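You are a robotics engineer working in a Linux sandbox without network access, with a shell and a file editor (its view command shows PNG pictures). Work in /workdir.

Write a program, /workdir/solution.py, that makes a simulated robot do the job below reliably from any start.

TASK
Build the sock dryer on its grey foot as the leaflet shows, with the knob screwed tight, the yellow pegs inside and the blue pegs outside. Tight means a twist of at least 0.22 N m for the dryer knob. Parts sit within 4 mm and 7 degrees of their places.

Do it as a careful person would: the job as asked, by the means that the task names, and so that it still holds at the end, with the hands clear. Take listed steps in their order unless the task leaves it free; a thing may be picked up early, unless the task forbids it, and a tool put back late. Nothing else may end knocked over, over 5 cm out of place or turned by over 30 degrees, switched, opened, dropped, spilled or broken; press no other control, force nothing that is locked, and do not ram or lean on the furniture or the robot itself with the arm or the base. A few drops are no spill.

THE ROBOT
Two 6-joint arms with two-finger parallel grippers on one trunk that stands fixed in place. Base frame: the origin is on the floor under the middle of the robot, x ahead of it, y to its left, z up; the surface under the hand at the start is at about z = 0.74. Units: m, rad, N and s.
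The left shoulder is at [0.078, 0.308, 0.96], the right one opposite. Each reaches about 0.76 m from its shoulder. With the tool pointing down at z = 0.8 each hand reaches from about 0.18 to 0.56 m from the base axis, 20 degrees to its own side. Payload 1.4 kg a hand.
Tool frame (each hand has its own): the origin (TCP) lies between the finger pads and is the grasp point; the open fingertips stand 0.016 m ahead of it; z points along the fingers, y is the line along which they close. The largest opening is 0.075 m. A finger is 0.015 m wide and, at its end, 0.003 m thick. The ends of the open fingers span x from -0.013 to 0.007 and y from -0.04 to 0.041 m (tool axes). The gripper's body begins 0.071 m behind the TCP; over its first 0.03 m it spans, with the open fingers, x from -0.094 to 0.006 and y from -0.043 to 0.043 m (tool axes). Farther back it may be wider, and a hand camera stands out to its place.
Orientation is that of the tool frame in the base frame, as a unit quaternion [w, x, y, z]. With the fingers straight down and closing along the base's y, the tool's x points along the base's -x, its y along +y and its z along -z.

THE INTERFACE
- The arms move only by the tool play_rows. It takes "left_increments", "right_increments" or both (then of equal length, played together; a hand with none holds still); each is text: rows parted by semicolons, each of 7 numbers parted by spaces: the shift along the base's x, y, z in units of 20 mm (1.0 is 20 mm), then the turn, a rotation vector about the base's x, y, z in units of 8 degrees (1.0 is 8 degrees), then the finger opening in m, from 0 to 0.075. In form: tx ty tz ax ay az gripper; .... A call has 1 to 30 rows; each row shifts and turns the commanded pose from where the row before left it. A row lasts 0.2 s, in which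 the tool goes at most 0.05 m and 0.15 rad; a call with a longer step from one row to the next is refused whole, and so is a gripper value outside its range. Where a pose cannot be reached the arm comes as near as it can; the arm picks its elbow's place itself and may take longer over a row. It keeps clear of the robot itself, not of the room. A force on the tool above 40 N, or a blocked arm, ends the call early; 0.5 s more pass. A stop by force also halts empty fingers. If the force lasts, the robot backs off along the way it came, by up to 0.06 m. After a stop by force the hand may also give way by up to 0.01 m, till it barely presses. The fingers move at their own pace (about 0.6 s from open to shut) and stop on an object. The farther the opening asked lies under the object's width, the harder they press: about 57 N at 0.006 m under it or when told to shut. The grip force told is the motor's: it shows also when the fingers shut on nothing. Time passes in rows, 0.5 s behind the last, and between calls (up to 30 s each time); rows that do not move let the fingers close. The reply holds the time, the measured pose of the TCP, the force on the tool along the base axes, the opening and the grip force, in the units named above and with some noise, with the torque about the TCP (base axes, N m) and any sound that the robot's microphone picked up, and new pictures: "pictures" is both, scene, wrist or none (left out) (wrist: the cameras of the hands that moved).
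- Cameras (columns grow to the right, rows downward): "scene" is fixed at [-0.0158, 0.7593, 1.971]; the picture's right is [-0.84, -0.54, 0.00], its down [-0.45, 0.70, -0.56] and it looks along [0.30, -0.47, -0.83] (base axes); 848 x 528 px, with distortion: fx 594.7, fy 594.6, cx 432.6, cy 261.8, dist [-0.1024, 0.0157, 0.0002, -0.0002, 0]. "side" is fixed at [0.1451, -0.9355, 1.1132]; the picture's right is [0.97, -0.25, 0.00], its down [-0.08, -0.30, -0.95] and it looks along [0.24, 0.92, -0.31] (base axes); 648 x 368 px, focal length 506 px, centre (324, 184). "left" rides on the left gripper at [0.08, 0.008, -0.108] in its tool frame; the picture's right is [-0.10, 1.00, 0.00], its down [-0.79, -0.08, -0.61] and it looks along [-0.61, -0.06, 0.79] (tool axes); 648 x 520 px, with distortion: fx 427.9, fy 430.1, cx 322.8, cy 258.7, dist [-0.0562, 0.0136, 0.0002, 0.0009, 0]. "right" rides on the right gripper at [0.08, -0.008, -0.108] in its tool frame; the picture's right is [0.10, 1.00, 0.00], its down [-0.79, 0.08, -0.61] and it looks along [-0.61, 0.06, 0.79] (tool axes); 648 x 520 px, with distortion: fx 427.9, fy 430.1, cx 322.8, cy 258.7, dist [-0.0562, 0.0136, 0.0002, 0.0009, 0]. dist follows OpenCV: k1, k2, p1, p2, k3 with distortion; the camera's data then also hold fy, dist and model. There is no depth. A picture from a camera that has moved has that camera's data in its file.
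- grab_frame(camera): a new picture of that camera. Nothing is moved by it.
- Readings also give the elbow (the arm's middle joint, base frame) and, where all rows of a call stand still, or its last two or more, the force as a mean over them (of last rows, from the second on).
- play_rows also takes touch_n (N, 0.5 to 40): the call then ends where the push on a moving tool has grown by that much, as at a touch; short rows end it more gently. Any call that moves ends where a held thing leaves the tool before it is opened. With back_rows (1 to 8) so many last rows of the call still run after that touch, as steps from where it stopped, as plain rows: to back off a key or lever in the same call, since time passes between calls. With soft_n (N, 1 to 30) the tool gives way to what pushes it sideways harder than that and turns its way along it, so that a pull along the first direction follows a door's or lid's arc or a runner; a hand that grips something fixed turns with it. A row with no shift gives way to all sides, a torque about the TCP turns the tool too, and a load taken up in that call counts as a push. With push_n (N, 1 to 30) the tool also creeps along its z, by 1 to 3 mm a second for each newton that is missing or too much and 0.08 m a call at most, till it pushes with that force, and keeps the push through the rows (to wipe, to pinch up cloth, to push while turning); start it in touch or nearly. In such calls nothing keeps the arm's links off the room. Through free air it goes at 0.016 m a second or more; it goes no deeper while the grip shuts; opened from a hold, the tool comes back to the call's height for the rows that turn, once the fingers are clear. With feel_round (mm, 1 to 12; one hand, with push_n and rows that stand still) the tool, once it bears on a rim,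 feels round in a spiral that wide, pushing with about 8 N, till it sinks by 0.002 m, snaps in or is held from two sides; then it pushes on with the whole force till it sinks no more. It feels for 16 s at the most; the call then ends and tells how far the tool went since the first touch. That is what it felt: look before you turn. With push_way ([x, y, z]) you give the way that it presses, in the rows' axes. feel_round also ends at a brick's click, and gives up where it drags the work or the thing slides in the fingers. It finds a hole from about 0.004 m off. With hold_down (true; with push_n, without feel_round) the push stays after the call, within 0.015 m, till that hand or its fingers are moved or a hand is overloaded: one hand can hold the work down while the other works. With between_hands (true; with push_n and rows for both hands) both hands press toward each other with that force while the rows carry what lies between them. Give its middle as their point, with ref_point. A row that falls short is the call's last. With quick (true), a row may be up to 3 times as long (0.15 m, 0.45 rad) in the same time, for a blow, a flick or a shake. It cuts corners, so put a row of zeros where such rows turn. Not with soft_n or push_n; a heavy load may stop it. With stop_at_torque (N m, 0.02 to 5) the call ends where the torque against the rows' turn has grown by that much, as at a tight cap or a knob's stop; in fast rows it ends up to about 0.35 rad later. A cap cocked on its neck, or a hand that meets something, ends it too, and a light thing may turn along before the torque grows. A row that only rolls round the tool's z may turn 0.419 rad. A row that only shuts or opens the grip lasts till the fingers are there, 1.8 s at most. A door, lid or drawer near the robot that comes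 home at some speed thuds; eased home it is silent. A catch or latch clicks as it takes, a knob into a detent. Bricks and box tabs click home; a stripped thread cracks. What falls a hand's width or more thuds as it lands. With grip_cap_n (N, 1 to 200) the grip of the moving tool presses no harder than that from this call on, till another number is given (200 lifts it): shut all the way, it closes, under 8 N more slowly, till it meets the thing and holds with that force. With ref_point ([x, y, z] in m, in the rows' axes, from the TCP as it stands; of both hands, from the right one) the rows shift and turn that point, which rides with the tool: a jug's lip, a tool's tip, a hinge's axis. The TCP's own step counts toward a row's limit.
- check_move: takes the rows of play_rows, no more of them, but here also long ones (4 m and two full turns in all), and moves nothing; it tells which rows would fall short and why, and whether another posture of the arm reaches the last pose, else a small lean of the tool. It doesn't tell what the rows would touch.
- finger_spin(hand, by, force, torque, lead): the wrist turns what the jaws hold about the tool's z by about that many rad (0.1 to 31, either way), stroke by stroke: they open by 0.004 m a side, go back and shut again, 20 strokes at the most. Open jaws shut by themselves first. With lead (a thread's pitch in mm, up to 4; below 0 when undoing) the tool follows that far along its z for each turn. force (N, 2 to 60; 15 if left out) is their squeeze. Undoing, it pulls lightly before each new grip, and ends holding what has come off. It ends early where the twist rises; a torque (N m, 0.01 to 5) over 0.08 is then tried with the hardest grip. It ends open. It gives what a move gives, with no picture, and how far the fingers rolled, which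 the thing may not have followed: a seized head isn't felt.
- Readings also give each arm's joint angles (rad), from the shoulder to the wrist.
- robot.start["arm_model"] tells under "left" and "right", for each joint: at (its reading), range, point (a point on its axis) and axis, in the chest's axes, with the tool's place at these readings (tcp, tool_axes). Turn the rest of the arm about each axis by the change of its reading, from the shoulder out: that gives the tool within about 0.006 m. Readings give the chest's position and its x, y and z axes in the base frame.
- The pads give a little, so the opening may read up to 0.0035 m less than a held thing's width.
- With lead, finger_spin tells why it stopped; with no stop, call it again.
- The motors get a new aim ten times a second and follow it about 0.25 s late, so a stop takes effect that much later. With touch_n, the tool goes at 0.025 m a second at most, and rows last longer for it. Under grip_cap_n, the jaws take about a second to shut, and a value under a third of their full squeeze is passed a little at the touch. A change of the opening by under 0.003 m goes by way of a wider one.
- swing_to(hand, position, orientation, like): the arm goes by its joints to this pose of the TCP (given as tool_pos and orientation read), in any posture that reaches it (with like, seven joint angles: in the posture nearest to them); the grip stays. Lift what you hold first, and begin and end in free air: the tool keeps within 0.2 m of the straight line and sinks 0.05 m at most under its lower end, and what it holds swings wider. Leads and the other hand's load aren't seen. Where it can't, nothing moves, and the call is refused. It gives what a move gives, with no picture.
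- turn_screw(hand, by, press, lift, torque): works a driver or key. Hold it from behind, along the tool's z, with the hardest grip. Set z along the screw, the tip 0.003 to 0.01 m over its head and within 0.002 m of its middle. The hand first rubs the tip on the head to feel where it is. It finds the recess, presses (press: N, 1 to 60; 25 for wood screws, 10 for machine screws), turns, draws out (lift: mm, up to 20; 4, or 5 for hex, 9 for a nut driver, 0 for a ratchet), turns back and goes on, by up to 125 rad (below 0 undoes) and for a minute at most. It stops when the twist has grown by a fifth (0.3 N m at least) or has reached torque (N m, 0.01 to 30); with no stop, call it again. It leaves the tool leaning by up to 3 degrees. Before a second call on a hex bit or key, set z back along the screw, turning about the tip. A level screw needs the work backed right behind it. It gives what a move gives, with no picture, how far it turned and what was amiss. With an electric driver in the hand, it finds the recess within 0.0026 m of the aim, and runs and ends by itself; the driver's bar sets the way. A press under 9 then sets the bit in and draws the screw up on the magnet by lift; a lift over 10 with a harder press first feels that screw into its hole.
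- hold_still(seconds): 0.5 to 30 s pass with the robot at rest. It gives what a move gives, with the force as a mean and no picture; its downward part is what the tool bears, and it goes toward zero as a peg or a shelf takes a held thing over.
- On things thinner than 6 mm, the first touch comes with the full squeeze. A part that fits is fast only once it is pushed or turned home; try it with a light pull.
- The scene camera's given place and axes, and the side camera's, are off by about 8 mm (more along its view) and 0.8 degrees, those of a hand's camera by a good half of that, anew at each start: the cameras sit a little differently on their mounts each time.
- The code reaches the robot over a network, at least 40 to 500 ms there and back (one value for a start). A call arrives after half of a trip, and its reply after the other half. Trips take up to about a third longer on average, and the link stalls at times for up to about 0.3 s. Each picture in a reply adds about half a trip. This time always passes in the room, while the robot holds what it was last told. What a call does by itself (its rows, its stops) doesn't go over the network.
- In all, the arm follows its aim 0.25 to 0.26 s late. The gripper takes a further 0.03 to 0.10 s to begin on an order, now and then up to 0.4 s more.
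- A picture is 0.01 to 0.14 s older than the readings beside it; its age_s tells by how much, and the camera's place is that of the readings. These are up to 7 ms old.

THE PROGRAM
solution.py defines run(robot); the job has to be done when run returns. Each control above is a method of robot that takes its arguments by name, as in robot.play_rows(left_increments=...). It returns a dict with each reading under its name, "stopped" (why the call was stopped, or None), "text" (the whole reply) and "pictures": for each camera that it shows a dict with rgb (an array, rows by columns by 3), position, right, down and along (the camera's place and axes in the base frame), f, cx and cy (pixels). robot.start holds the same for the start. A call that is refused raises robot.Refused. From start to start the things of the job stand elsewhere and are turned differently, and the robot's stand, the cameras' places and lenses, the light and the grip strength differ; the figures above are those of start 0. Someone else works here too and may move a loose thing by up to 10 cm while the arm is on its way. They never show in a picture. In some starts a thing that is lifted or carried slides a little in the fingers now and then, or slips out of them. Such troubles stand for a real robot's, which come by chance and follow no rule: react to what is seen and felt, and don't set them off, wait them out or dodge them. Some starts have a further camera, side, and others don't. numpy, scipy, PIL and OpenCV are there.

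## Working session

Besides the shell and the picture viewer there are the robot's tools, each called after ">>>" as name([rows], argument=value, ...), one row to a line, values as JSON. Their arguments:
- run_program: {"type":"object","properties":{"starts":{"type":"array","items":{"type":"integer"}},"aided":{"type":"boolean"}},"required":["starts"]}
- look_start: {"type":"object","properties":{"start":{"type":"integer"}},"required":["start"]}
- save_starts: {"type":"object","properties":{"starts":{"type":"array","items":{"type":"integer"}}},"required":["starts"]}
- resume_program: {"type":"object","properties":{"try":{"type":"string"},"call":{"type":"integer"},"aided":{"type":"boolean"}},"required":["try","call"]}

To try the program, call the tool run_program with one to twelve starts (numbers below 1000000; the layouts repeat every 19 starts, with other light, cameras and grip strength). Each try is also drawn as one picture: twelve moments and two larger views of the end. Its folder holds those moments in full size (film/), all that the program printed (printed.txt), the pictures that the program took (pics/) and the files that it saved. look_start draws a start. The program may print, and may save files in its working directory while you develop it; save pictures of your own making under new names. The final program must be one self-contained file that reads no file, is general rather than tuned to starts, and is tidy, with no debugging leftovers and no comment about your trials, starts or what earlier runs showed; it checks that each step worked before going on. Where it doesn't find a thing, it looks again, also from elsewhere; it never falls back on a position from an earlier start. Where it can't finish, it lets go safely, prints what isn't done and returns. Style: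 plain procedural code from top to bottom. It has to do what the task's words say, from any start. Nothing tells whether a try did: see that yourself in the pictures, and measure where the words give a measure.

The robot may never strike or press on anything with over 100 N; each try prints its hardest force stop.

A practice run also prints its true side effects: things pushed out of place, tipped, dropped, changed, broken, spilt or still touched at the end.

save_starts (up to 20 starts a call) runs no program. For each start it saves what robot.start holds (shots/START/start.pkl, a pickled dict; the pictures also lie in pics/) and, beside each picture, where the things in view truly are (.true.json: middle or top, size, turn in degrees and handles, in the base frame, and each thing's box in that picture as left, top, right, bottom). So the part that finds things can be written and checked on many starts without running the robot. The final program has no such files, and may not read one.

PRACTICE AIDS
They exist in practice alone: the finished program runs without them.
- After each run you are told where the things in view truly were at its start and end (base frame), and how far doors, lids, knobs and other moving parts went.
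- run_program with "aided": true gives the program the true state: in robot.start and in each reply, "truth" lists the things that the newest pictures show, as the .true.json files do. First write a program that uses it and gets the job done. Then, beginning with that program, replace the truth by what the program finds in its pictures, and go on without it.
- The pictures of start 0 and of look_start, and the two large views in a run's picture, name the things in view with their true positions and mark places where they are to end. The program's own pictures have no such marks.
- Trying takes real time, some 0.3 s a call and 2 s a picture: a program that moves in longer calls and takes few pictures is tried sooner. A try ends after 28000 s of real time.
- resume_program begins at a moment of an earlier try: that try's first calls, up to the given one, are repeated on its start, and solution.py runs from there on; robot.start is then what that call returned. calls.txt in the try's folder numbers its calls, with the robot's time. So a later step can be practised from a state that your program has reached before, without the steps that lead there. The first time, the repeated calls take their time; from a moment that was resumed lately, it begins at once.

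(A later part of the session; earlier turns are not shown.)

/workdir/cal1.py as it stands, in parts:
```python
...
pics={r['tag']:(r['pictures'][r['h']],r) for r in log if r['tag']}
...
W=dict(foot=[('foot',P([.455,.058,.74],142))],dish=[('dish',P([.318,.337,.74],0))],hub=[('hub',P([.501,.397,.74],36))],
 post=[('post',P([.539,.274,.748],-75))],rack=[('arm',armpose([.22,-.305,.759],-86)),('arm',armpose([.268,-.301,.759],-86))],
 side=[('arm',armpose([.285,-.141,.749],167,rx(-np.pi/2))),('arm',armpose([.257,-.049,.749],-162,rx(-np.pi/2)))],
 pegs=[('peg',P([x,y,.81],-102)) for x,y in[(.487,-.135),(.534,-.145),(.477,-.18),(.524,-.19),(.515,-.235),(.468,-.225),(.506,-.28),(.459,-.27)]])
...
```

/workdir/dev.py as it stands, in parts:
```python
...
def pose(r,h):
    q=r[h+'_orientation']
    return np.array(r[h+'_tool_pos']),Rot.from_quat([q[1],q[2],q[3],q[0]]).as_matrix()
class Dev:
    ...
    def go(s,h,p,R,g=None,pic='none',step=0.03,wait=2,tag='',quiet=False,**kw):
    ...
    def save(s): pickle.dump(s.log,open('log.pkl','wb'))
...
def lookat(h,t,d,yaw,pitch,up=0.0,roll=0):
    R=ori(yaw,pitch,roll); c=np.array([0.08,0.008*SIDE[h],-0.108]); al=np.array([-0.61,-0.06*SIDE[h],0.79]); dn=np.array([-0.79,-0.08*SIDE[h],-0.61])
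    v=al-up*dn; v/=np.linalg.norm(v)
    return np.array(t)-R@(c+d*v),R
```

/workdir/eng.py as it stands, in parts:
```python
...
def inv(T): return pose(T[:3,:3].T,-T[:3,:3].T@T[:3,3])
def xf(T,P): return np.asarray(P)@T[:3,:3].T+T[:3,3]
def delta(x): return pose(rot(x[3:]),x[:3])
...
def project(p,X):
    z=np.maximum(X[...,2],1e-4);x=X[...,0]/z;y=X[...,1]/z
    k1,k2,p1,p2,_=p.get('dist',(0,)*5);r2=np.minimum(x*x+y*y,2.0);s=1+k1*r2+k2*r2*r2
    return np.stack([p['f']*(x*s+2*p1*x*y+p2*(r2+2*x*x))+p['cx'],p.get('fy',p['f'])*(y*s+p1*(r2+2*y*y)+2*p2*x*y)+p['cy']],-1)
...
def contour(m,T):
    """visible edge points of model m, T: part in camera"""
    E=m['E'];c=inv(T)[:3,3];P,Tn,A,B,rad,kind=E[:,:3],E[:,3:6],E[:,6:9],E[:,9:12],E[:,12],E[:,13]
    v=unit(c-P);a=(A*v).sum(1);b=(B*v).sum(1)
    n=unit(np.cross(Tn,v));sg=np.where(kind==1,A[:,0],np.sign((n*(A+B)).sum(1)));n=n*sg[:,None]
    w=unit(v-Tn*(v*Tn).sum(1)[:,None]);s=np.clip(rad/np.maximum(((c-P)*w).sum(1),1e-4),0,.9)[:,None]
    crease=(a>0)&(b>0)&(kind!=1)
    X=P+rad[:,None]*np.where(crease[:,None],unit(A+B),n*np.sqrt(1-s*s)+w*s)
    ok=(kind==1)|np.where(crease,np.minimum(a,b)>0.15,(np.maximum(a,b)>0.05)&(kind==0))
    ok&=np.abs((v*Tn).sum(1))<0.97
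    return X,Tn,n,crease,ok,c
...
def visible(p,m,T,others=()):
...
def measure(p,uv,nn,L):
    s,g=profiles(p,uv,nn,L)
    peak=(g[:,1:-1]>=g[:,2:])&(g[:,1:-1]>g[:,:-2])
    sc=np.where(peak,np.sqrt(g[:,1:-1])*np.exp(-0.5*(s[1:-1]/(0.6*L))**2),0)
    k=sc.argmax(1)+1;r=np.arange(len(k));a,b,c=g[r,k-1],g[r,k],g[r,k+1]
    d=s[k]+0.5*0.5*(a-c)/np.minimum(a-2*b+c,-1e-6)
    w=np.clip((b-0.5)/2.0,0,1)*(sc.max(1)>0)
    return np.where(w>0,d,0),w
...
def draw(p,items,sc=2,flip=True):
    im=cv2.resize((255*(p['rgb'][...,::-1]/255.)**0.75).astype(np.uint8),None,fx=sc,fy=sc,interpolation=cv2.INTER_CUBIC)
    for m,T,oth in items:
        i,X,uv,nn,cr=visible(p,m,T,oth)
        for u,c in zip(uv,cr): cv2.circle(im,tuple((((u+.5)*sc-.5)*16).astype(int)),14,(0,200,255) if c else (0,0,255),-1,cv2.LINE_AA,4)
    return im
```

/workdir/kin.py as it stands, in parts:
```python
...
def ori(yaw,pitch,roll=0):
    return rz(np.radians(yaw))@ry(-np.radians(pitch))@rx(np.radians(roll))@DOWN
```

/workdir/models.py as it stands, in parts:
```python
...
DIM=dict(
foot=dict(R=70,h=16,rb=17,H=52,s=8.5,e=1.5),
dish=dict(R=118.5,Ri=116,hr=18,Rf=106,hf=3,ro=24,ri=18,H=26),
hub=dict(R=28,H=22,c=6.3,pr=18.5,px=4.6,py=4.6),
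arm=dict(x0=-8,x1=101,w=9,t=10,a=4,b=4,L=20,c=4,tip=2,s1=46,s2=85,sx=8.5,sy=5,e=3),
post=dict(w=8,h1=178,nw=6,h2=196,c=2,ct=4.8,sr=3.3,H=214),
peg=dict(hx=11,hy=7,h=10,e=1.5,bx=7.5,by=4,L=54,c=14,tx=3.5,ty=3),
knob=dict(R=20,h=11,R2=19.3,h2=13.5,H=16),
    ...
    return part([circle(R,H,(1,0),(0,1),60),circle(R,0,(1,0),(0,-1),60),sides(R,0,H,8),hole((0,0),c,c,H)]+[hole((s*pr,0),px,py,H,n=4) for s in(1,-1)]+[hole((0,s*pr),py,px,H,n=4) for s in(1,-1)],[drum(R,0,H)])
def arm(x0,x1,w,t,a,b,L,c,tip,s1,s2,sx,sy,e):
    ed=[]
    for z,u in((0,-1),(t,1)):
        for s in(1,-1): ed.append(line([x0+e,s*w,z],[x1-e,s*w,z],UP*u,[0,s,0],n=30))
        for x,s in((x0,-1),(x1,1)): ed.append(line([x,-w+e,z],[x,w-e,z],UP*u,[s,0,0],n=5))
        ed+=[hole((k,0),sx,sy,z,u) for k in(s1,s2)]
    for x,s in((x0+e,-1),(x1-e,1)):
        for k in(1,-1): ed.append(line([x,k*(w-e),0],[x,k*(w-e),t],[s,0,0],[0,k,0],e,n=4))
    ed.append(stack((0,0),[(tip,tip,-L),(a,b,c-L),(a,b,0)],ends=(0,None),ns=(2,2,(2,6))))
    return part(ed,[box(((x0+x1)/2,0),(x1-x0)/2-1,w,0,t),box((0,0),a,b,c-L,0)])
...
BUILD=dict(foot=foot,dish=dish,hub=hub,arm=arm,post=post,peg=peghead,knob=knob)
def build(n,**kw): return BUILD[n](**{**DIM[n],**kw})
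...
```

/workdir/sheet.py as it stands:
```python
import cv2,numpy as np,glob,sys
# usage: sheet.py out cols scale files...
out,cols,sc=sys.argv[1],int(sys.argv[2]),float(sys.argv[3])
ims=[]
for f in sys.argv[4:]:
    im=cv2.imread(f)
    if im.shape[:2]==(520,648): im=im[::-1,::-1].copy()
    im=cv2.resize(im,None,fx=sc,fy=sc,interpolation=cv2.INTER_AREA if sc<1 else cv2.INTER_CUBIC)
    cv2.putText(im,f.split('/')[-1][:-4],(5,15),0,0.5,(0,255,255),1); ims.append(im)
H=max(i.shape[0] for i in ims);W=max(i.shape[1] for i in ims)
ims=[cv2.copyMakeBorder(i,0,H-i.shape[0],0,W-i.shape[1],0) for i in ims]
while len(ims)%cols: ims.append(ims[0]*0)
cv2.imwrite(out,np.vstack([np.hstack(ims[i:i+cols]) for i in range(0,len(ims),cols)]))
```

View /workdir/v/a.png

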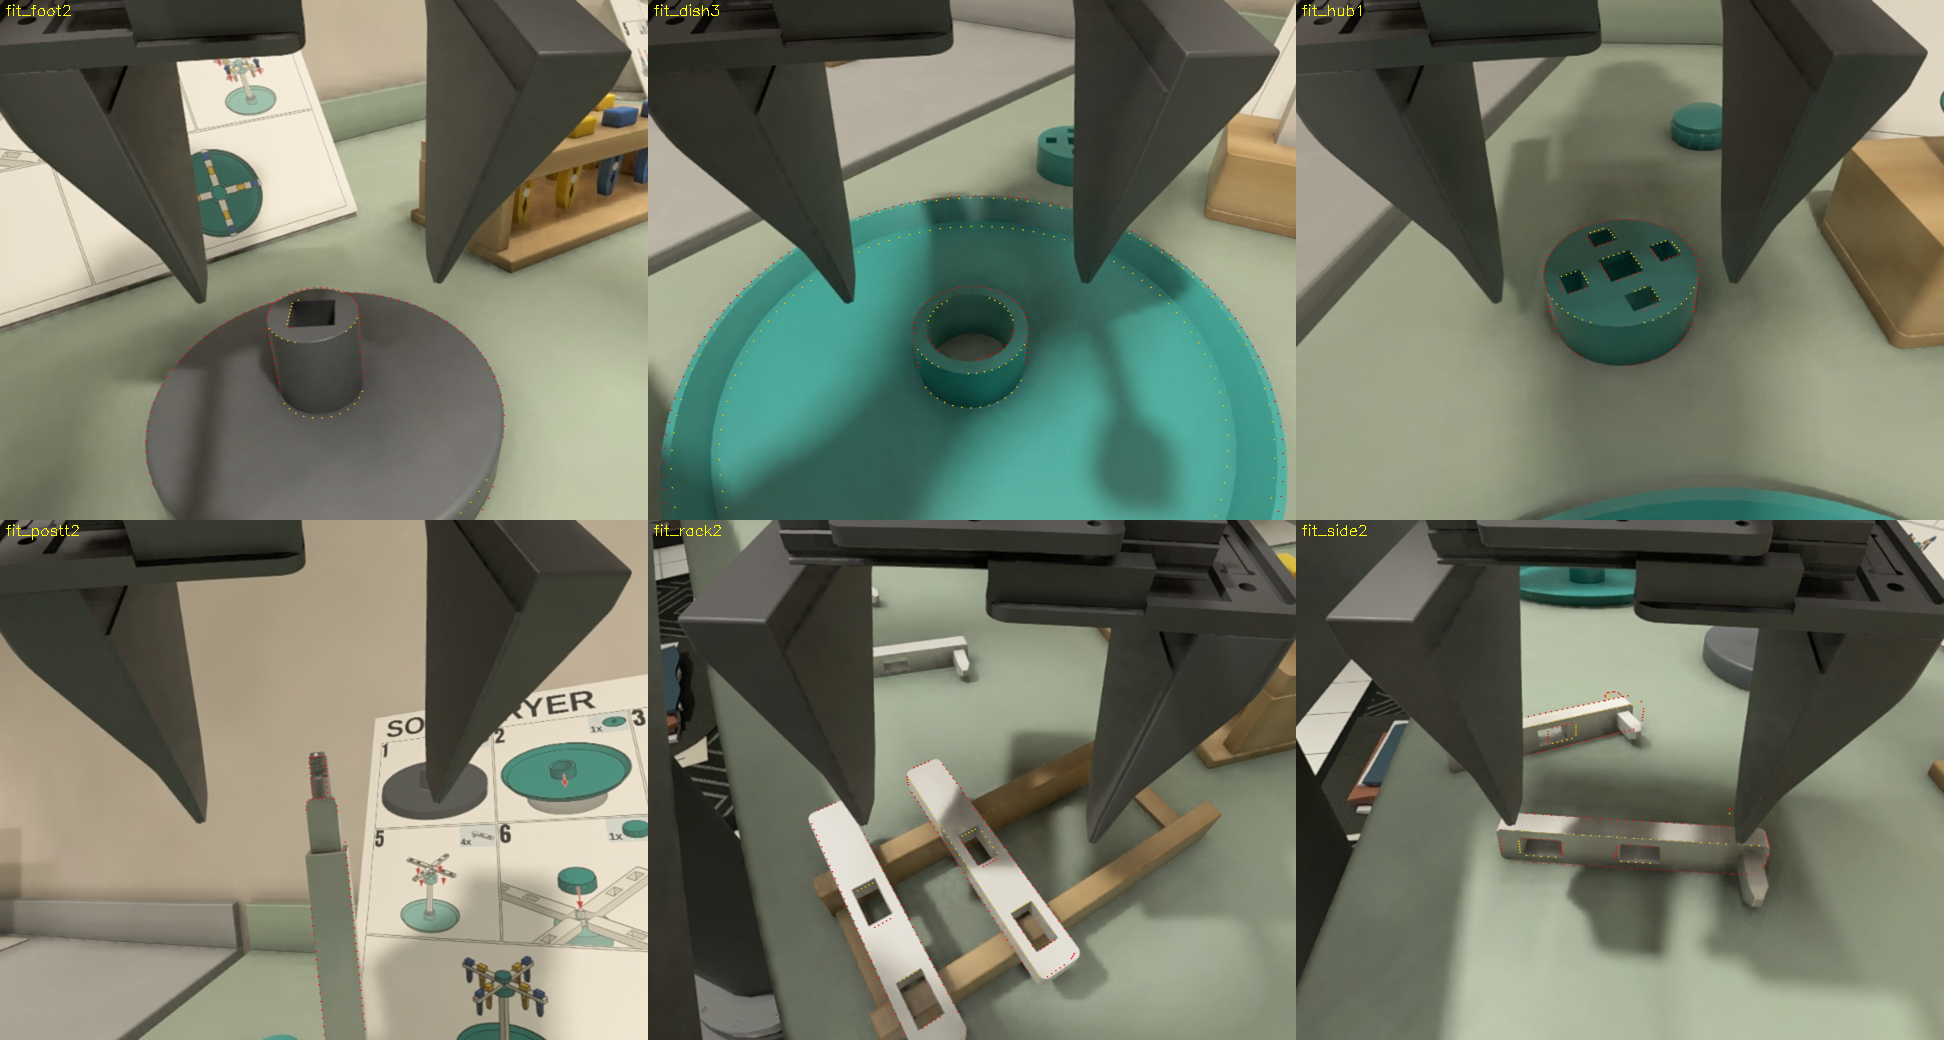

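```bash
cd /workdir; sed -i 's/rx(-np.pi\/2)/rx(np.pi\/2)/g' cal1.py; python3 cal1.py | grep side; cat >> eng.py <<'E'
def fitdims(buildf,dims,free,views,spans=(6,4,3,3,2,2),psig=(.01,.05),dsig=3.0,verbose=True):
    """views: list of [pic,T,others]; refines dims and every view's pose"""
    dims=dict(dims);d0=dict(dims);n=len(free);X0=np.zeros((len(views),6))
    for L in spans:
        m=buildf(**dims);ms=[buildf(**{**dims,k:dims[k]+1e-3}) for k in free]
        assert all(len(a['E'])==len(m['E']) for a in ms)
        N=n+6*len(views);H=np.zeros((N,N));g=np.zeros(N);rs=[]
        for vi,(p,T,oth) in enumerate(views):
            i,X,uv,nn,cr=visible(p,m,T,oth);d,w=measure(p,uv,nn,L);w=w/(1+(d/(.3*L))**2)**2*np.where(cr,.6,1)/.5**2/4
            J=np.zeros((len(i),N));f=lambda X,T:((project(p,xf(T,X))-uv)*nn).sum(1)
            for k,a in enumerate(ms): J[:,k]=f(contour(a,T)[0][i],T)/1e-3
            for k in range(6): J[:,n+6*vi+k]=f(X,T@delta(np.eye(6)[k]*1e-6))/1e-6
            H+=J.T@(J*w[:,None]);g+=J.T@(w*d);rs.append(d[(np.abs(d)<1)])
        pr=np.r_[[dsig]*n,np.tile(np.repeat(psig,3),len(views))]**-2.
        dx=np.linalg.solve(H+np.diag(pr),g-pr*np.r_[[dims[k]-d0[k] for k in free],X0.ravel()])
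        for k,v in zip(free,dx): dims[k]+=v
        X0+=dx[n:].reshape(-1,6)
        for vi,v in enumerate(views): v[1]=v[1]@delta(dx[n+6*vi:n+6*vi+6])
    sd=np.sqrt(np.diag(np.linalg.inv(H+np.diag(pr))))
    if verbose: print(' '.join('%s=%.2f(%.2f)'%(k,dims[k],s) for k,s in zip(free,sd)),'rms %.2f'%np.concatenate(rs).std(),len(np.concatenate(rs)))
    return dims
E
cat > cal2.py <<'E'
from cal1 import *
cams=pickle.load(open('cal1.pkl','rb'))
def vs(keys,skip=()):
    return [[pics[t][0],inv(C)@T,()] for k in keys for t,C in cams.items() if t.startswith(k) and t not in skip for n,T in W[k]]
for n,keys,fixed,skip in[('foot',['foot'],'R H',()),('dish',['dish'],'R H',()),('hub',['hub'],'R',()),('arm',['rack','side'],'x0 x1',()),('post',['post'],'w H',('postt0','postu0','postb0','postb1')),('peg',['pegs'],'hx',())]:
    V=[v for v in vs(keys,skip) if len(visible(v[0],build(n),v[1])[0])>20]
    if n=='arm': DIM[n].update(s1=48.5,s2=85)
    d=fitdims(BUILD[n],DIM[n],[k for k in DIM[n] if k not in fixed.split() and not(n=='peg' and k not in('hy','h','e'))],V,spans=(8,6,4,3,3,2,2),psig=(.005,.02))
    for k,v in enumerate(V): 
        m=BUILD[n](**d);im=draw(v[0],[(m,v[1],())],3);uv=visible(v[0],m,v[1])[2]*3
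        c=((uv.min(0)+uv.max(0))/2).astype(int);im=cv2.getRectSubPix(im,(640,500),tuple(map(float,c)))
        cv2.imwrite(f'v/d_{n}{k}.png',im[::-1,::-1])
E
python3 cal2.py; ls v/d_arm*; python3 sheet.py v/a.png 3 1 v/d_{arm1,arm3,arm8,arm10,post1,foot1}.png
```

```text
side0   0.53 168 216 0.37 dTCP [0.31 3.24 0.53] dcam [-7.11  8.77  0.18] rot world [-2.24 -3.08 -1.23] tool [ 2.42 -1.57  2.78]
side1   0.46 187 211 0.37 dTCP [-1.95  0.72  3.2 ] dcam [-9.31  2.88  3.68] rot world [-0.86 -2.43 -2.17] tool [2.14 0.24 2.59]
side2   0.46 229 269 0.38 dTCP [-3.59 -1.6   3.83] dcam [-8.41  0.54  5.35] rot world [-1.   -0.84 -1.98] tool [1.51 0.77 1.66]
side3   0.48 185 232 0.39 dTCP [2.18 1.74 1.07] dcam [-0.55  4.   -1.22] rot world [-0.22 -1.57 -1.28] tool [-0.11 -1.6   1.26]
side4   0.47 154 193 0.35 dTCP [ 3.05 -1.02  1.2 ] dcam [ 0.2   0.52 -2.06] rot world [ 0.03 -2.96 -1.43] tool [-2.16 -1.68  1.83]
h=18.53(0.27) rb=16.97(0.05) s=8.29(0.10) e=3.52(0.49) rms 0.29 524
Ri=115.59(0.06) hr=14.05(0.21) Rf=106.59(0.11) hf=3.02(0.18) ro=23.15(0.06) ri=17.80(0.06) rms 0.21 1109
H=21.92(0.15) c=6.24(0.08) pr=18.10(0.06) px=3.88(0.05) py=4.87(0.06) rms 0.22 577
w=8.98(0.03) t=9.80(0.06) a=3.71(0.07) b=4.34(0.13) L=19.85(0.15) c=3.83(0.43) tip=1.80(0.14) s1=48.10(0.22) s2=83.30(0.10) sx=8.34(0.06) sy=4.94(0.05) e=3.21(0.32) rms 0.28 1858
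h1=178.08(1.09) nw=5.96(0.14) h2=196.11(0.35) c=2.07(2.38) ct=4.69(1.64) sr=3.84(0.16) rms 0.36 145
hy=7.08(0.05) h=12.02(0.14) e=2.80(0.24) rms 0.30 1120
v/d_arm0.png
v/d_arm1.png
v/d_arm10.png
v/d_arm11.png
v/d_arm12.png
v/d_arm13.png
v/d_arm14.png
v/d_arm15.png
v/d_arm16.png
v/d_arm2.png
v/d_arm3.png
v/d_arm4.png
v/d_arm5.png
v/d_arm6.png
v/d_arm7.png
v/d_arm8.png
v/d_arm9.png
```

View /workdir/v/a.png

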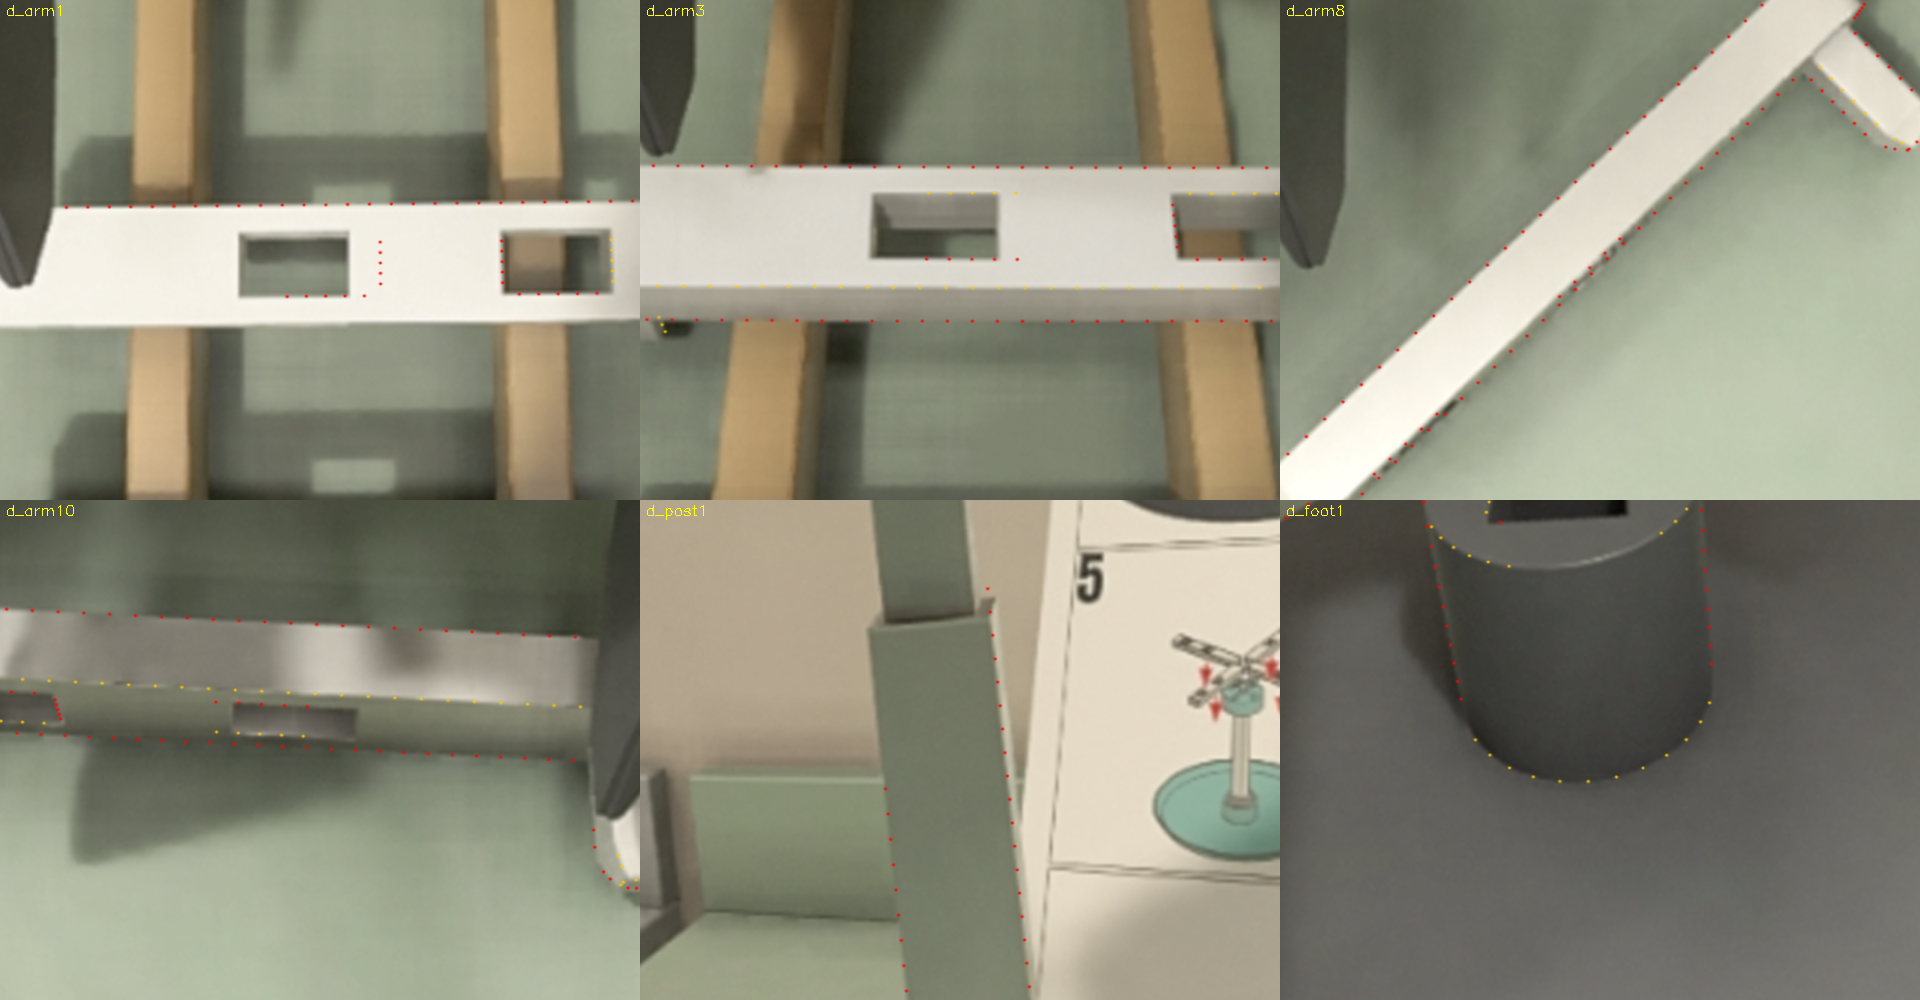

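```bash
cd /workdir; python3 - <<'E'
s=open('eng.py').read()
s=s.replace("ok=(kind==1)|np.where(crease,np.minimum(a,b)>0.15,(np.maximum(a,b)>0.05)&(kind==0))","ok=(kind==1)|np.where(kind==2,np.minimum(a,b)>0.12,np.maximum(a,b)>0.12)")
open('eng.py','w').write(s)
s=open('models.py').read()
s=s.replace("arm=dict(x0=-8,x1=101,w=9,t=10,a=4,b=4,L=20,c=4,tip=2,s1=46,s2=85,sx=8.5,sy=5,e=3)","arm=dict(x0=-8,ln=109,w=9,t=10,a=3.6,b=4.5,L=20,c=4,tip=1.8,tipy=2.5,s1=43,s2=83,sx=8.4,sy=4.9,e=3)")
s=s.replace("def arm(x0,x1,w,t,a,b,L,c,tip,s1,s2,sx,sy,e):\n    ed=[]","def arm(x0,ln,w,t,a,b,L,c,tip,tipy,s1,s2,sx,sy,e):\n    ed=[];x1=x0+ln").replace("(tip,tip,-L)","(tip,tipy,-L)")
s=s.replace("h=16,rb=17,H=52,s=8.5,e=1.5","h=18,rb=17,H=52,s=8.3,e=3").replace("Ri=116,hr=18,Rf=106,hf=3,ro=24,ri=18","Ri=115.6,hr=14,Rf=106.6,hf=3,ro=23.1,ri=17.8").replace("c=6.3,pr=18.5,px=4.6,py=4.6","c=6.3,pr=18,px=3.9,py=4.9").replace("h=10,e=1.5,bx","h=12,e=2.5,bx").replace("sr=3.3","sr=3.9")
open('models.py','w').write(s)
s=open('cal2.py').read()
s=s.replace("'x0 x1'","'ln'").replace("    if n=='arm': DIM[n].update(s1=48.5,s2=85)\n","")
open('cal2.py','w').write(s)
E
python3 cal1.py > cal1.txt; python3 cal2.py
cat > solution.py <<'E'
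import sys; sys.path.insert(0,'/workdir')
from dev import *
def run(robot):
    D=Dev(robot)
    L='left';Rr='right'
    D.go(Rr,[0.33,-0.3,0.98],ori(0,20),quiet=True)
    D.go(L,[0.4,0.1,0.95],ori(0,45),quiet=True)
    D.go(Rr,[0.45,-0.3,0.95],ori(0,65),quiet=True)
    D.go(L,[0.45,0.2,0.97],ori(0,70),quiet=True)
    for g in(0.075,0.055,0.036,0.018,0.0):
        for h in(L,Rr):
            D.go(h,*D.cmd[h],g=g,wait=5,pic='wrist',tag='open%02d'%(g*1000),quiet=True)
    D.go(Rr,[0.3,-0.3,0.95],ori(0,20),g=0.075,quiet=True)
    D.go(L,[0.42,0.06,0.93],ori(0,30),g=0.04,quiet=True)
    D.go(Rr,*lookat(Rr,[0.42,0.06,0.99],0.36,80,55,0.15),pic='wrist',tag='gside',quiet=True)
    D.go(L,[0.42,0.06,0.93],ori(60,0),g=0.075,quiet=True)
    D.go(Rr,*lookat(Rr,[0.42,0.06,0.99],0.38,80,55,0.15),pic='wrist',tag='gback',quiet=True)
    D.go(Rr,[0.3,-0.3,0.95],ori(0,20),g=0.075,quiet=True)
    R=ori(-30,20)
    D.go(L,[0.455,0.062,0.85],R,quiet=True)
    D.go(L,[0.455,0.062,0.782],R,pic='wrist',tag='f0')
    D.go(L,[0.455,0.062,0.782],R,g=0.02,wait=6,pic='wrist',tag='f1')
    for k in range(1,8):
        r=D.go(L,[0.455-0.005*k,0.062,0.782],R)
        print([t['centre'] for t in r['truth'] if 'foot' in t['name']])
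    for k in range(1,8):
        r=D.go(L,[0.44,0.062,0.782+0.006*k],R)
        print([t['centre'] for t in r['truth'] if 'foot' in t['name']])
    D.go(L,[0.445,0.062,0.78],R)
    D.go(L,[0.445,0.062,0.78],R,g=0.075,wait=6)
    D.go(L,[0.44,0.062,0.88],R)
    D.save()
E
```

```text
h=18.57(0.26) rb=16.97(0.05) s=8.29(0.09) e=3.56(0.47) rms 0.28 556
Ri=115.59(0.08) hr=14.00(0.29) Rf=106.48(0.14) hf=3.20(0.27) ro=23.14(0.07) ri=17.74(0.09) rms 0.31 1010
H=21.89(0.15) c=6.25(0.08) pr=18.10(0.06) px=3.88(0.05) py=4.87(0.06) rms 0.23 606
x0=-6.90(0.13) w=8.99(0.02) t=9.97(0.06) a=3.76(0.07) b=4.38(0.15) L=20.06(0.15) c=4.34(0.46) tip=1.69(0.14) tipy=2.40(0.21) s1=44.15(0.14) s2=84.19(0.14) sx=8.37(0.04) sy=4.91(0.04) e=2.83(0.24) rms 0.28 2083
h1=176.96(0.65) nw=5.99(0.13) h2=195.84(0.34) c=2.20(2.53) ct=4.66(1.44) sr=3.50(0.12) rms 0.35 150
hy=7.01(0.05) h=11.80(0.13) e=2.46(0.22) rms 0.32 1132
```

>>> run_program(starts=[2], aided=true)

```text
start 2: the program ran to its end; ended at 75 s after 40 calls; force stops 0; side effects: none; picture: runs/006_start2/film.png
truly, at the start (base frame, m): dryer foot middle [0.455, 0.058, 0.766], turned 142.0 degrees; drip dish middle [0.318, 0.337, 0.753], turned -94.0 degrees; square post middle [0.539, 0.274, 0.855], turned -75.0 degrees; dryer hub middle [0.501, 0.397, 0.751], turned 36.0 degrees; dryer arm middle [0.22, -0.305, 0.759], turned -86.0 degrees; yellow sock peg middle [0.487, -0.135, 0.788], turned -102.0 degrees; blue sock peg middle [0.534, -0.145, 0.788], turned -102.0 degrees; dryer arm middle [0.268, -0.301, 0.759], turned -86.0 degrees; yellow sock peg middle [0.477, -0.18, 0.788], turned -102.0 degrees; blue sock peg middle [0.524, -0.19, 0.788], turned -102.0 degrees; dryer arm middle [0.257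, -0.049, 0.749], turned -162.0 degrees; yellow sock peg middle [0.515, -0.235, 0.788], turned -102.0 degrees; blue sock peg middle [0.468, -0.225, 0.788], turned -102.0 degrees; dryer arm middle [0.285, -0.141, 0.749], turned 167.0 degrees; yellow sock peg middle [0.506, -0.28, 0.788], turned -102.0 degrees; blue sock peg middle [0.459, -0.27, 0.788], turned -102.0 degrees
truly, at the end (base frame, m): dryer foot middle [0.417, 0.101, 0.766], turned 142.0 degrees; drip dish middle [0.318, 0.337, 0.753], turned -94.0 degrees; square post middle [0.539, 0.274, 0.855], turned -75.0 degrees; dryer hub middle [0.501, 0.397, 0.751], turned 36.0 degrees; dryer arm middle [0.22, -0.305, 0.759], turned -86.0 degrees; yellow sock peg middle [0.487, -0.135, 0.788], turned -102.0 degrees; blue sock peg middle [0.534, -0.145, 0.788], turned -102.0 degrees; dryer arm middle [0.268, -0.301, 0.759], turned -86.0 degrees; yellow sock peg middle [0.477, -0.18, 0.788], turned -102.0 degrees; blue sock peg middle [0.524, -0.19, 0.788], turned -102.0 degrees; dryer arm middle [0.257, -0.049, 0.749], turned -162.0 degrees; yellow sock peg middle [0.515, -0.235, 0.788], turned -102.0 degrees; blue sock peg middle [0.468, -0.225, 0.788], turned -102.0 degrees; dryer arm middle [0.285, -0.141, 0.749], turned 167.0 degrees; yellow sock peg middle [0.506, -0.28, 0.788], turned -102.0 degrees; blue sock peg middle [0.459, -0.27, 0.788], turned -102.0 degrees
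f0 left err [ 3.4 -0.6  7.6] [ 0.04 -0.61  0.86] F [-0.27, 0.21, 1.29] w 0.0748 None
f1 left err [ 3.3 -0.8  6.2] [-0.3  -0.64  0.69] F [-0.48, 0.17, 0.89] w 0.0199 None
 left err [1.6 1.4 0.3] [0.17 0.08 0.51] F [1.9, -0.89, 0.35] w 0.0199 None
[[0.417, 0.101, 0.766]]
 left err [ 0.4  1.3 -4. ] [0.48 0.56 0.15] F [3.16, -1.55, -0.84] w 0.0199 None
[[0.417, 0.101, 0.766]]
 left err [-0.6  2.1 -6.7] [0.57 0.9  0.16] F [3.14, -1.46, -1.11] w 0.0199 None
[[0.417, 0.101, 0.766]]
 left err [-1.   2.6 -6. ] [0.46 0.93 0.14] F [3.51, -1.94, -0.81] w 0.0199 None
[[0.417, 0.101, 0.766]]
 left err [-1.2  2.6 -5.7] [0.51 1.04 0.03] F [3.28, -1.43, -0.97] w 0.0199 None
[[0.417, 0.101, 0.766]]
 left err [-1.4  1.5 -5.9] [ 0.45  1.17 -0.11] F [3.32, -1.64, -1.17] w 0.0199 None
[[0.417, 0.101, 0.766]]
 left err [-0.9  1.2 -4.9] [ 0.42  1.06 -0.1 ] F [3.16, -1.59, -1.5] w 0.0199 None
[[0.417, 0.101, 0.766]]
 left err [ 1.1 -2.8  6.2] [-0.64 -0.82  0.26] F [-3.48, 1.52, 0.56] w 0.0199 None
[[0.417, 0.101, 0.766]]
 left err [-1.2 -0.9  0.7] [-0.22 -0.21  0.19] F [-2.07, 1.12, -0.12] w 0.0199 None
[[0.417, 0.101, 0.766]]
 left err [-2.6 -0.2 -4.3] [0.01 0.21 0.22] F [-1.42, 0.57, -0.8] w 0.0199 None
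[[0.417, 0.101, 0.766]]
 left err [-3.8  1.3 -8.7] [0.52 0.8  0.27] F [-0.95, 0.09, -1.26] w 0.0199 None
[[0.417, 0.101, 0.766]]
 left err [ -3.7   1.3 -10.7] [0.55 0.91 0.27] F [-0.31, -0.47, -2.05] w 0.0199 None
[[0.417, 0.101, 0.766]]
 left err [ -3.6   1.1 -10.7] [0.55 0.91 0.27] F [-0.6, 0.11, -1.75] w 0.0199 None
[[0.417, 0.101, 0.766]]
 left err [ -3.7   1.5 -10.6] [0.58 1.04 0.29] F [0.36, 0.0, -1.93] w 0.0199 None
[[0.417, 0.101, 0.766]]
 left err [ 2.8 -3.3  7.7] [-0.4  -0.75  0.43] F [0.44, -0.61, 0.97] w 0.0199 None
 left err [ 2.4 -2.7  7.1] [-0.29 -0.54  0.1 ] F [0.08, -0.39, 0.87] w 0.0749 None
 left err [ -0.3   0.9 -10.3] [ 0.61  0.89 -0.06] F [0.28, -0.1, -1.47] w 0.0749 None
```

```bash
cd /workdir/runs/006_start2; python3 -c "
import pickle
for r in pickle.load(open('log.pkl','rb'))[14:23]: print(r['tag'],r['h'],r['clock'],r['left_tool_pos'],[t['centre'] for t in r['truth'] if 'foot' in t['name']])"
python3 ../../sheet.py ../../v/a.png 3 1 my_gside* my_gback* my_f0* my_open36_left* my_open00_left* my_open18_right*; python3 -c "
import cv2,numpy as np
i=cv2.imread('/workdir/v/a.png');cv2.imwrite('/workdir/v/a.png',(255*(i/255.)**0.65).astype(np.uint8))"
```

```text
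 right 31.0 [0.4506, 0.1997, 0.9688] [[0.455, 0.058, 0.766]]
 left 33.2 [0.4197, 0.064, 0.9321] [[0.455, 0.058, 0.766]]
gside right 36.8 [0.4198, 0.0638, 0.9323] [[0.455, 0.058, 0.766]]
 left 39.9 [0.42, 0.0595, 0.9325] [[0.455, 0.058, 0.766]]
gback right 41.1 [0.4201, 0.0595, 0.9325] [[0.455, 0.058, 0.766]]
 right 44.7 [0.4202, 0.0595, 0.9326] [[0.455, 0.058, 0.766]]
 left 48.5 [0.4563, 0.0632, 0.8488] [[0.417, 0.101, 0.766]]
f0 left 50.1 [0.4584, 0.0614, 0.7896] [[0.417, 0.101, 0.766]]
f1 left 52.6 [0.4583, 0.0612, 0.7882] [[0.417, 0.101, 0.766]]
```

View /workdir/v/a.png

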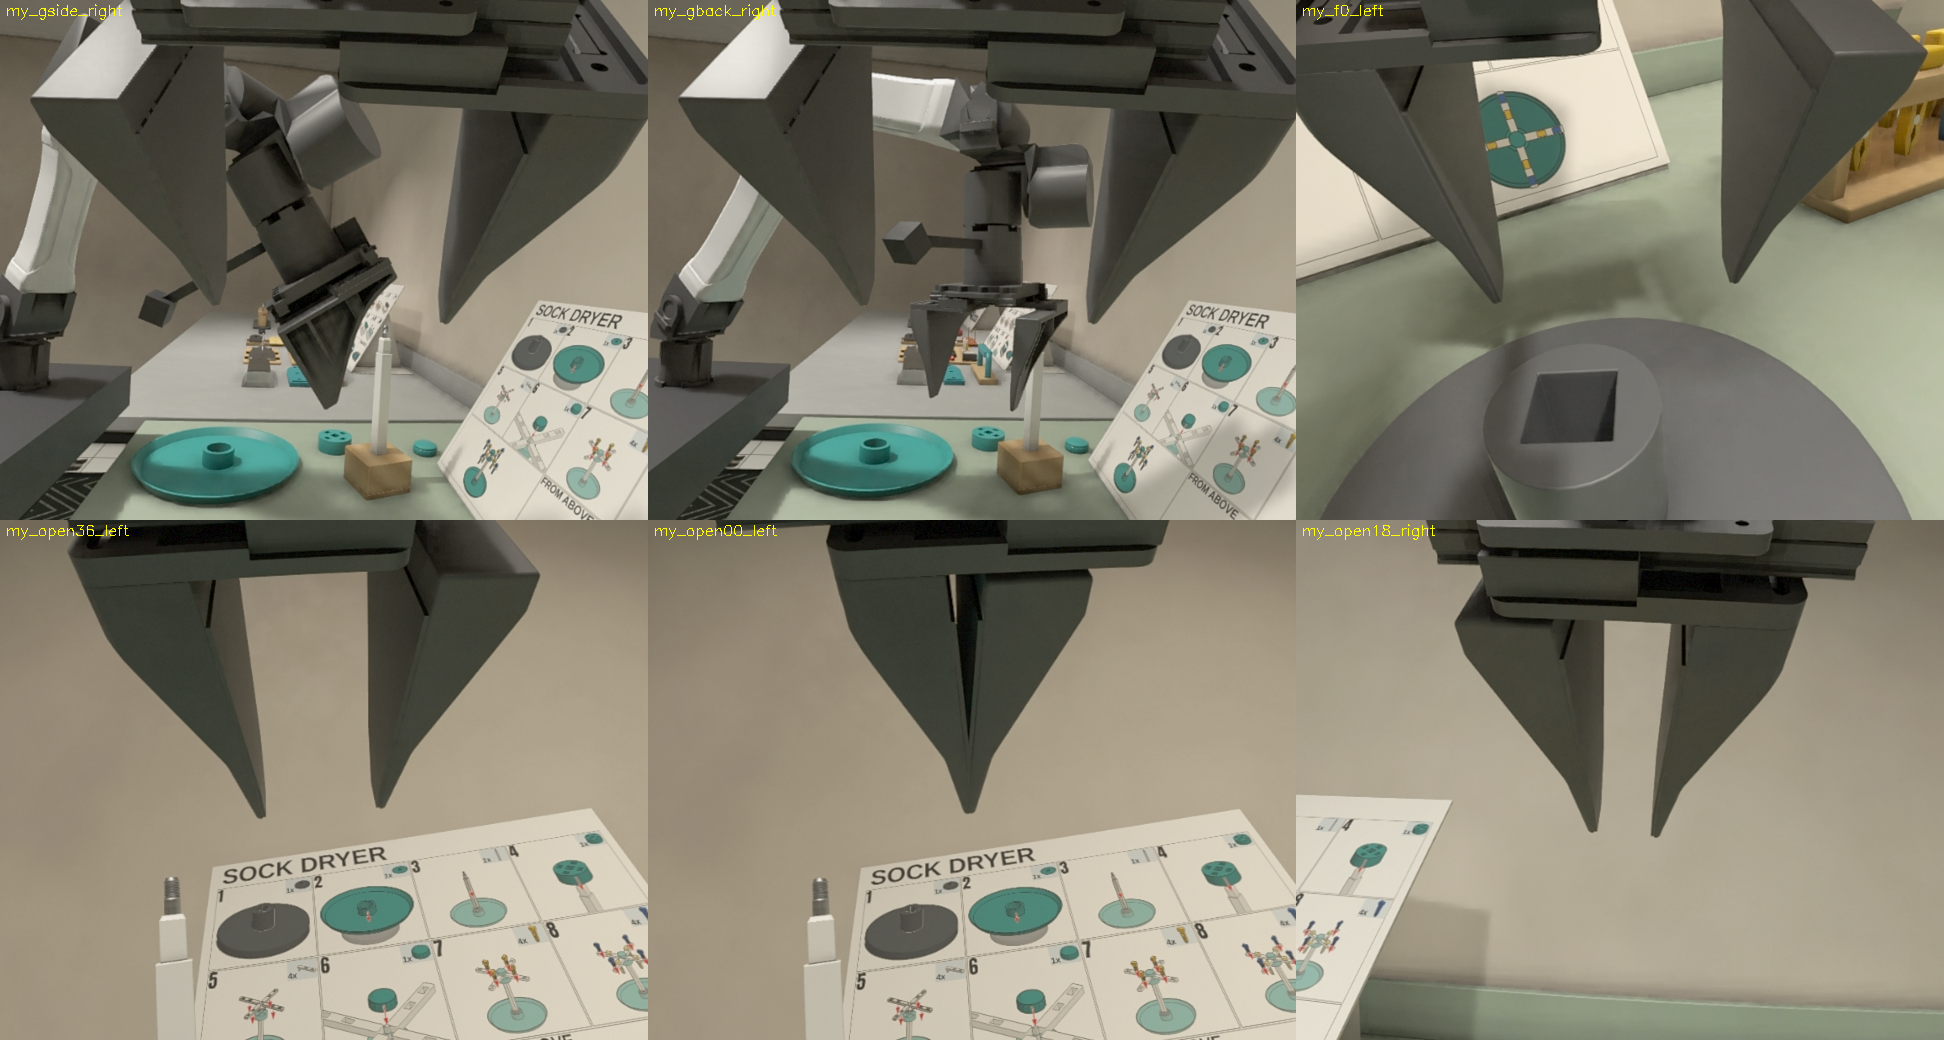

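```bash
cd /workdir; cat >> dev.py <<'E'
def exact(D,h,p,R,n=3,**kw):
    p=np.array(p,float);c=p.copy();Rc=R
    D.go(h,c,Rc,quiet=True,**kw)
    for i in range(n):
        pp,RR=pose(D.r,h)
        if np.linalg.norm(pp-p)<0.001: break
        c=c+(p-pp);Rc=R@RR.T@Rc
        D.go(h,c,Rc,quiet=True)
E
cat > solution.py <<'E'
import sys; sys.path.insert(0,'/workdir')
from dev import *
def run(robot):
    D=Dev(robot)
    L='left';Rr='right'
    def tr(n): return [(t['centre'],t['yaw'],t['tilt']) for t in D.r['truth'] if n in t['name']]
    D.go(Rr,[0.3,-0.3,0.95],ori(0,20),g=0.075,quiet=True)
    R=ori(-30,10);off=np.array([0.001,0.004,0.005])
    D.go(L,[0.455,0.062,0.86],R,quiet=True)
    c=np.array(tr('foot')[0][0]);c[2]=0.779;c+=off
    D.go(L,c+[0,0,0.06],R,quiet=True)
    exact(D,L,c,R)
    D.go(L,*D.cmd[L],g=0.02,wait=6,pic='wrist',tag='f1')
    for k in range(1,7):
        r=D.go(L,c+[0,0,0.012*k],R);print(tr('foot'))
    R=ori(-75,10)
    D.go(L,[0.36,0.09,0.84],R,step=0.01);print(tr('foot'))
    D.go(L,[0.36,0.09,0.775],R,step=0.005);print(tr('foot'))
    D.go(L,*D.cmd[L],g=0.075,wait=6)
    D.go(L,[0.36,0.09,0.88],R,quiet=True)
    R=ori(15,60)
    D.go(L,[0.42,0.24,0.92],R,quiet=True)
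    c=np.array(tr('post')[0][0])+off;c[2]=0.87
    D.go(L,c+[-0.06,-0.016,0.01],R,quiet=True)
    exact(D,L,c,R,step=0.01)
    D.go(L,*D.cmd[L],g=0.0,wait=6,pic='wrist',tag='p1')
    D.go(L,c+[0,0,0.08],R,step=0.005,pic='wrist',tag='p2');print(tr('post'))
    D.go(L,[0.5,0.06,0.95],ori(-20,60),step=0.01,pic='wrist',tag='p3');print(tr('post'))
    R=ori(-12,25);c=np.array([0.477,-0.18,0.818])-[0.001,0.003,0.0035]
    D.go(Rr,c+[0,0,0.05],R,g=0.04,quiet=True)
    exact(D,Rr,c,R,step=0.01)
    D.go(Rr,*D.cmd[Rr],g=0.0,wait=6,pic='wrist',tag='g1')
    D.go(Rr,c+[0,0,0.09],R,step=0.005,pic='wrist',tag='g2');print(tr('peg')[2])
    t=np.array(tr('post')[0][0])-[0,0,0.1]
    D.go(Rr,*lookat(Rr,t,0.19,50,50,0.35),pic='wrist',tag='pb1')
    D.go(Rr,*lookat(Rr,t,0.19,70,45,0.35),pic='wrist',tag='pb2')
    D.go(Rr,[0.4,-0.1,0.9],ori(30,40),pic='wrist',tag='g3')
    c=np.array(tr('post')[0][0])
    D.save()
E
```

```text
(no output)
```

>>> run_program(starts=[2], aided=true)

```text
start 2: the program ran to its end; ended at 77 s after 35 calls; force stops 0; side effects: dryer post is still touched; dryer yellow1 is still touched; picture: runs/007_start2/film.png
truly, at the start (base frame, m): dryer foot middle [0.455, 0.058, 0.766], turned 142.0 degrees; drip dish middle [0.318, 0.337, 0.753], turned -94.0 degrees; square post middle [0.539, 0.274, 0.855], turned -75.0 degrees; dryer hub middle [0.501, 0.397, 0.751], turned 36.0 degrees; dryer arm middle [0.22, -0.305, 0.759], turned -86.0 degrees; yellow sock peg middle [0.487, -0.135, 0.788], turned -102.0 degrees; blue sock peg middle [0.534, -0.145, 0.788], turned -102.0 degrees; dryer arm middle [0.268, -0.301, 0.759], turned -86.0 degrees; yellow sock peg middle [0.477, -0.18, 0.788], turned -102.0 degrees; blue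 sock peg middle [0.524, -0.19, 0.788], turned -102.0 degrees; dryer arm middle [0.257, -0.049, 0.749], turned -162.0 degrees; yellow sock peg middle [0.515, -0.235, 0.788], turned -102.0 degrees; blue sock peg middle [0.468, -0.225, 0.788], turned -102.0 degrees; dryer arm middle [0.285, -0.141, 0.749], turned 167.0 degrees; yellow sock peg middle [0.506, -0.28, 0.788], turned -102.0 degrees; blue sock peg middle [0.459, -0.27, 0.788], turned -102.0 degrees
truly, at the end (base frame, m): dryer foot middle [0.347, 0.098, 0.766], turned 96.0 degrees; drip dish middle [0.318, 0.337, 0.753], turned -94.0 degrees; square post middle [0.498, 0.065, 0.928], turned -109.0 degrees; dryer hub middle [0.501, 0.397, 0.751], turned 36.0 degrees; dryer arm middle [0.22, -0.305, 0.759], turned -86.0 degrees; yellow sock peg middle [0.48, -0.135, 0.788], turned -100.0 degrees; blue sock peg middle [0.527, -0.144, 0.788], turned -101.0 degrees; dryer arm middle [0.268, -0.301, 0.759], turned -86.0 degrees; yellow sock peg middle [0.402, -0.095, 0.86], turned -61.0 degrees; blue sock peg middle [0.519, -0.189, 0.788], turned -101.0 degrees; dryer arm middle [0.257, -0.049, 0.749], turned -162.0 degrees; blue sock peg middle [0.464, -0.226, 0.788], turned -100.0 degrees; dryer arm middle [0.285, -0.141, 0.749], turned 167.0 degrees; blue sock peg middle [0.456, -0.271, 0.788], turned -100.0 degrees; dryer knob middle [0.651, 0.377, 0.749], turned -66.0 degrees; peg stand middle [0.491, -0.208, 0.774], turned -100.0 degrees
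f1 left err [ 0.9 -3.3  4.7] [-0.59 -0.12 -0.14] F [-0.14, 0.1, 1.07] w 0.0342 None
 left err [ -1.3  -2.2 -13.3] [-0.45  0.26 -0.07] F [-3.48, 1.79, -7.37] w 0.0342 None
[([0.455, 0.058, 0.766], 142.0, 0)]
 left err [ -2.9  -1.1 -24.6] [-0.26  1.05  0.16] F [-4.13, 2.61, -12.05] w 0.0342 None
[([0.453, 0.059, 0.766], 142.0, 0)]
 left err [-10.7   2.9 -34.6] [0.74 3.04 0.21] F [-5.56, 3.73, -14.58] w 0.0342 None
[([0.445, 0.064, 0.767], 141.0, 1)]
 left err [-18.6   7.7 -42.7] [2.   5.08 0.24] F [-5.27, 2.95, -17.04] w 0.0342 None
[([0.436, 0.07, 0.771], 141.0, 3)]
 left err [-16.6   6.8 -47.3] [2.03 5.19 0.24] F [-5.37, 3.3, -17.63] w 0.0342 None
[([0.438, 0.068, 0.778], 141.0, 3)]
 left err [-15.8   6.8 -52.2] [2.23 5.49 0.24] F [-2.91, 1.81, -18.52] w 0.0342 None
[([0.439, 0.068, 0.785], 141.0, 3)]
 left err [-16.1   7.8 -40.9] [2.54 5.63 0.38] F [3.69, -2.15, -18.83] w 0.0342 None
[([0.346, 0.098, 0.781], 96.0, 4)]
 left err [-15.    7.1   6.8] [1.65 3.72 0.53] F [-1.93, 2.0, 6.67] w 0.0341 None
[([0.347, 0.098, 0.766], 96.0, 0)]
 left err [-0.8 -1.6  4.2] [-0.45  0.37  0.14] F [-0.56, 0.35, 1.56] w 0.0752 None
p1 left err [-1.8 -3.   0.4] [-0.58  0.11 -0.07] F [-1.09, -0.01, 0.6] w 0.0153 None
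p2 left err [ -3.9  -1.5 -13.5] [-0.07  1.69 -0.31] F [-0.19, 0.13, -2.8] w 0.0153 None
[([0.534, 0.277, 0.922], -75.0, 3)]
p3 left err [-3.2  3.5 -4.1] [0.33 0.89 0.82] F [-2.65, 2.09, -0.73] w 0.0153 None
[([0.498, 0.063, 0.93], -109.0, 3)]
g1 right err [14.   1.4 33.8] [-0.04 -3.79 -0.27] F [-3.63, -0.76, 13.43] w 0.0207 None
g2 right err [ -0.7  -1.5 -10.5] [-0.47  1.03 -0.24] F [-0.18, 0.17, -1.52] w 0.0207 None
([0.47, -0.183, 0.858], -104.0, 3)
pb1 right err [  3.88 -14.67  -2.92] [-0.74  0.67 -2.84] F [-2.46, -5.2, -0.08] w 0.0207 None
pb2 right err [ -0.18 -10.24  -2.99] [-1.21  0.59 -1.54] F [-3.46, -3.69, -0.51] w 0.0207 None
g3 right err [ 0.5  2.3 -3.9] [-0.64  0.18  0.77] F [2.2, 1.56, -0.14] w 0.0207 None
```

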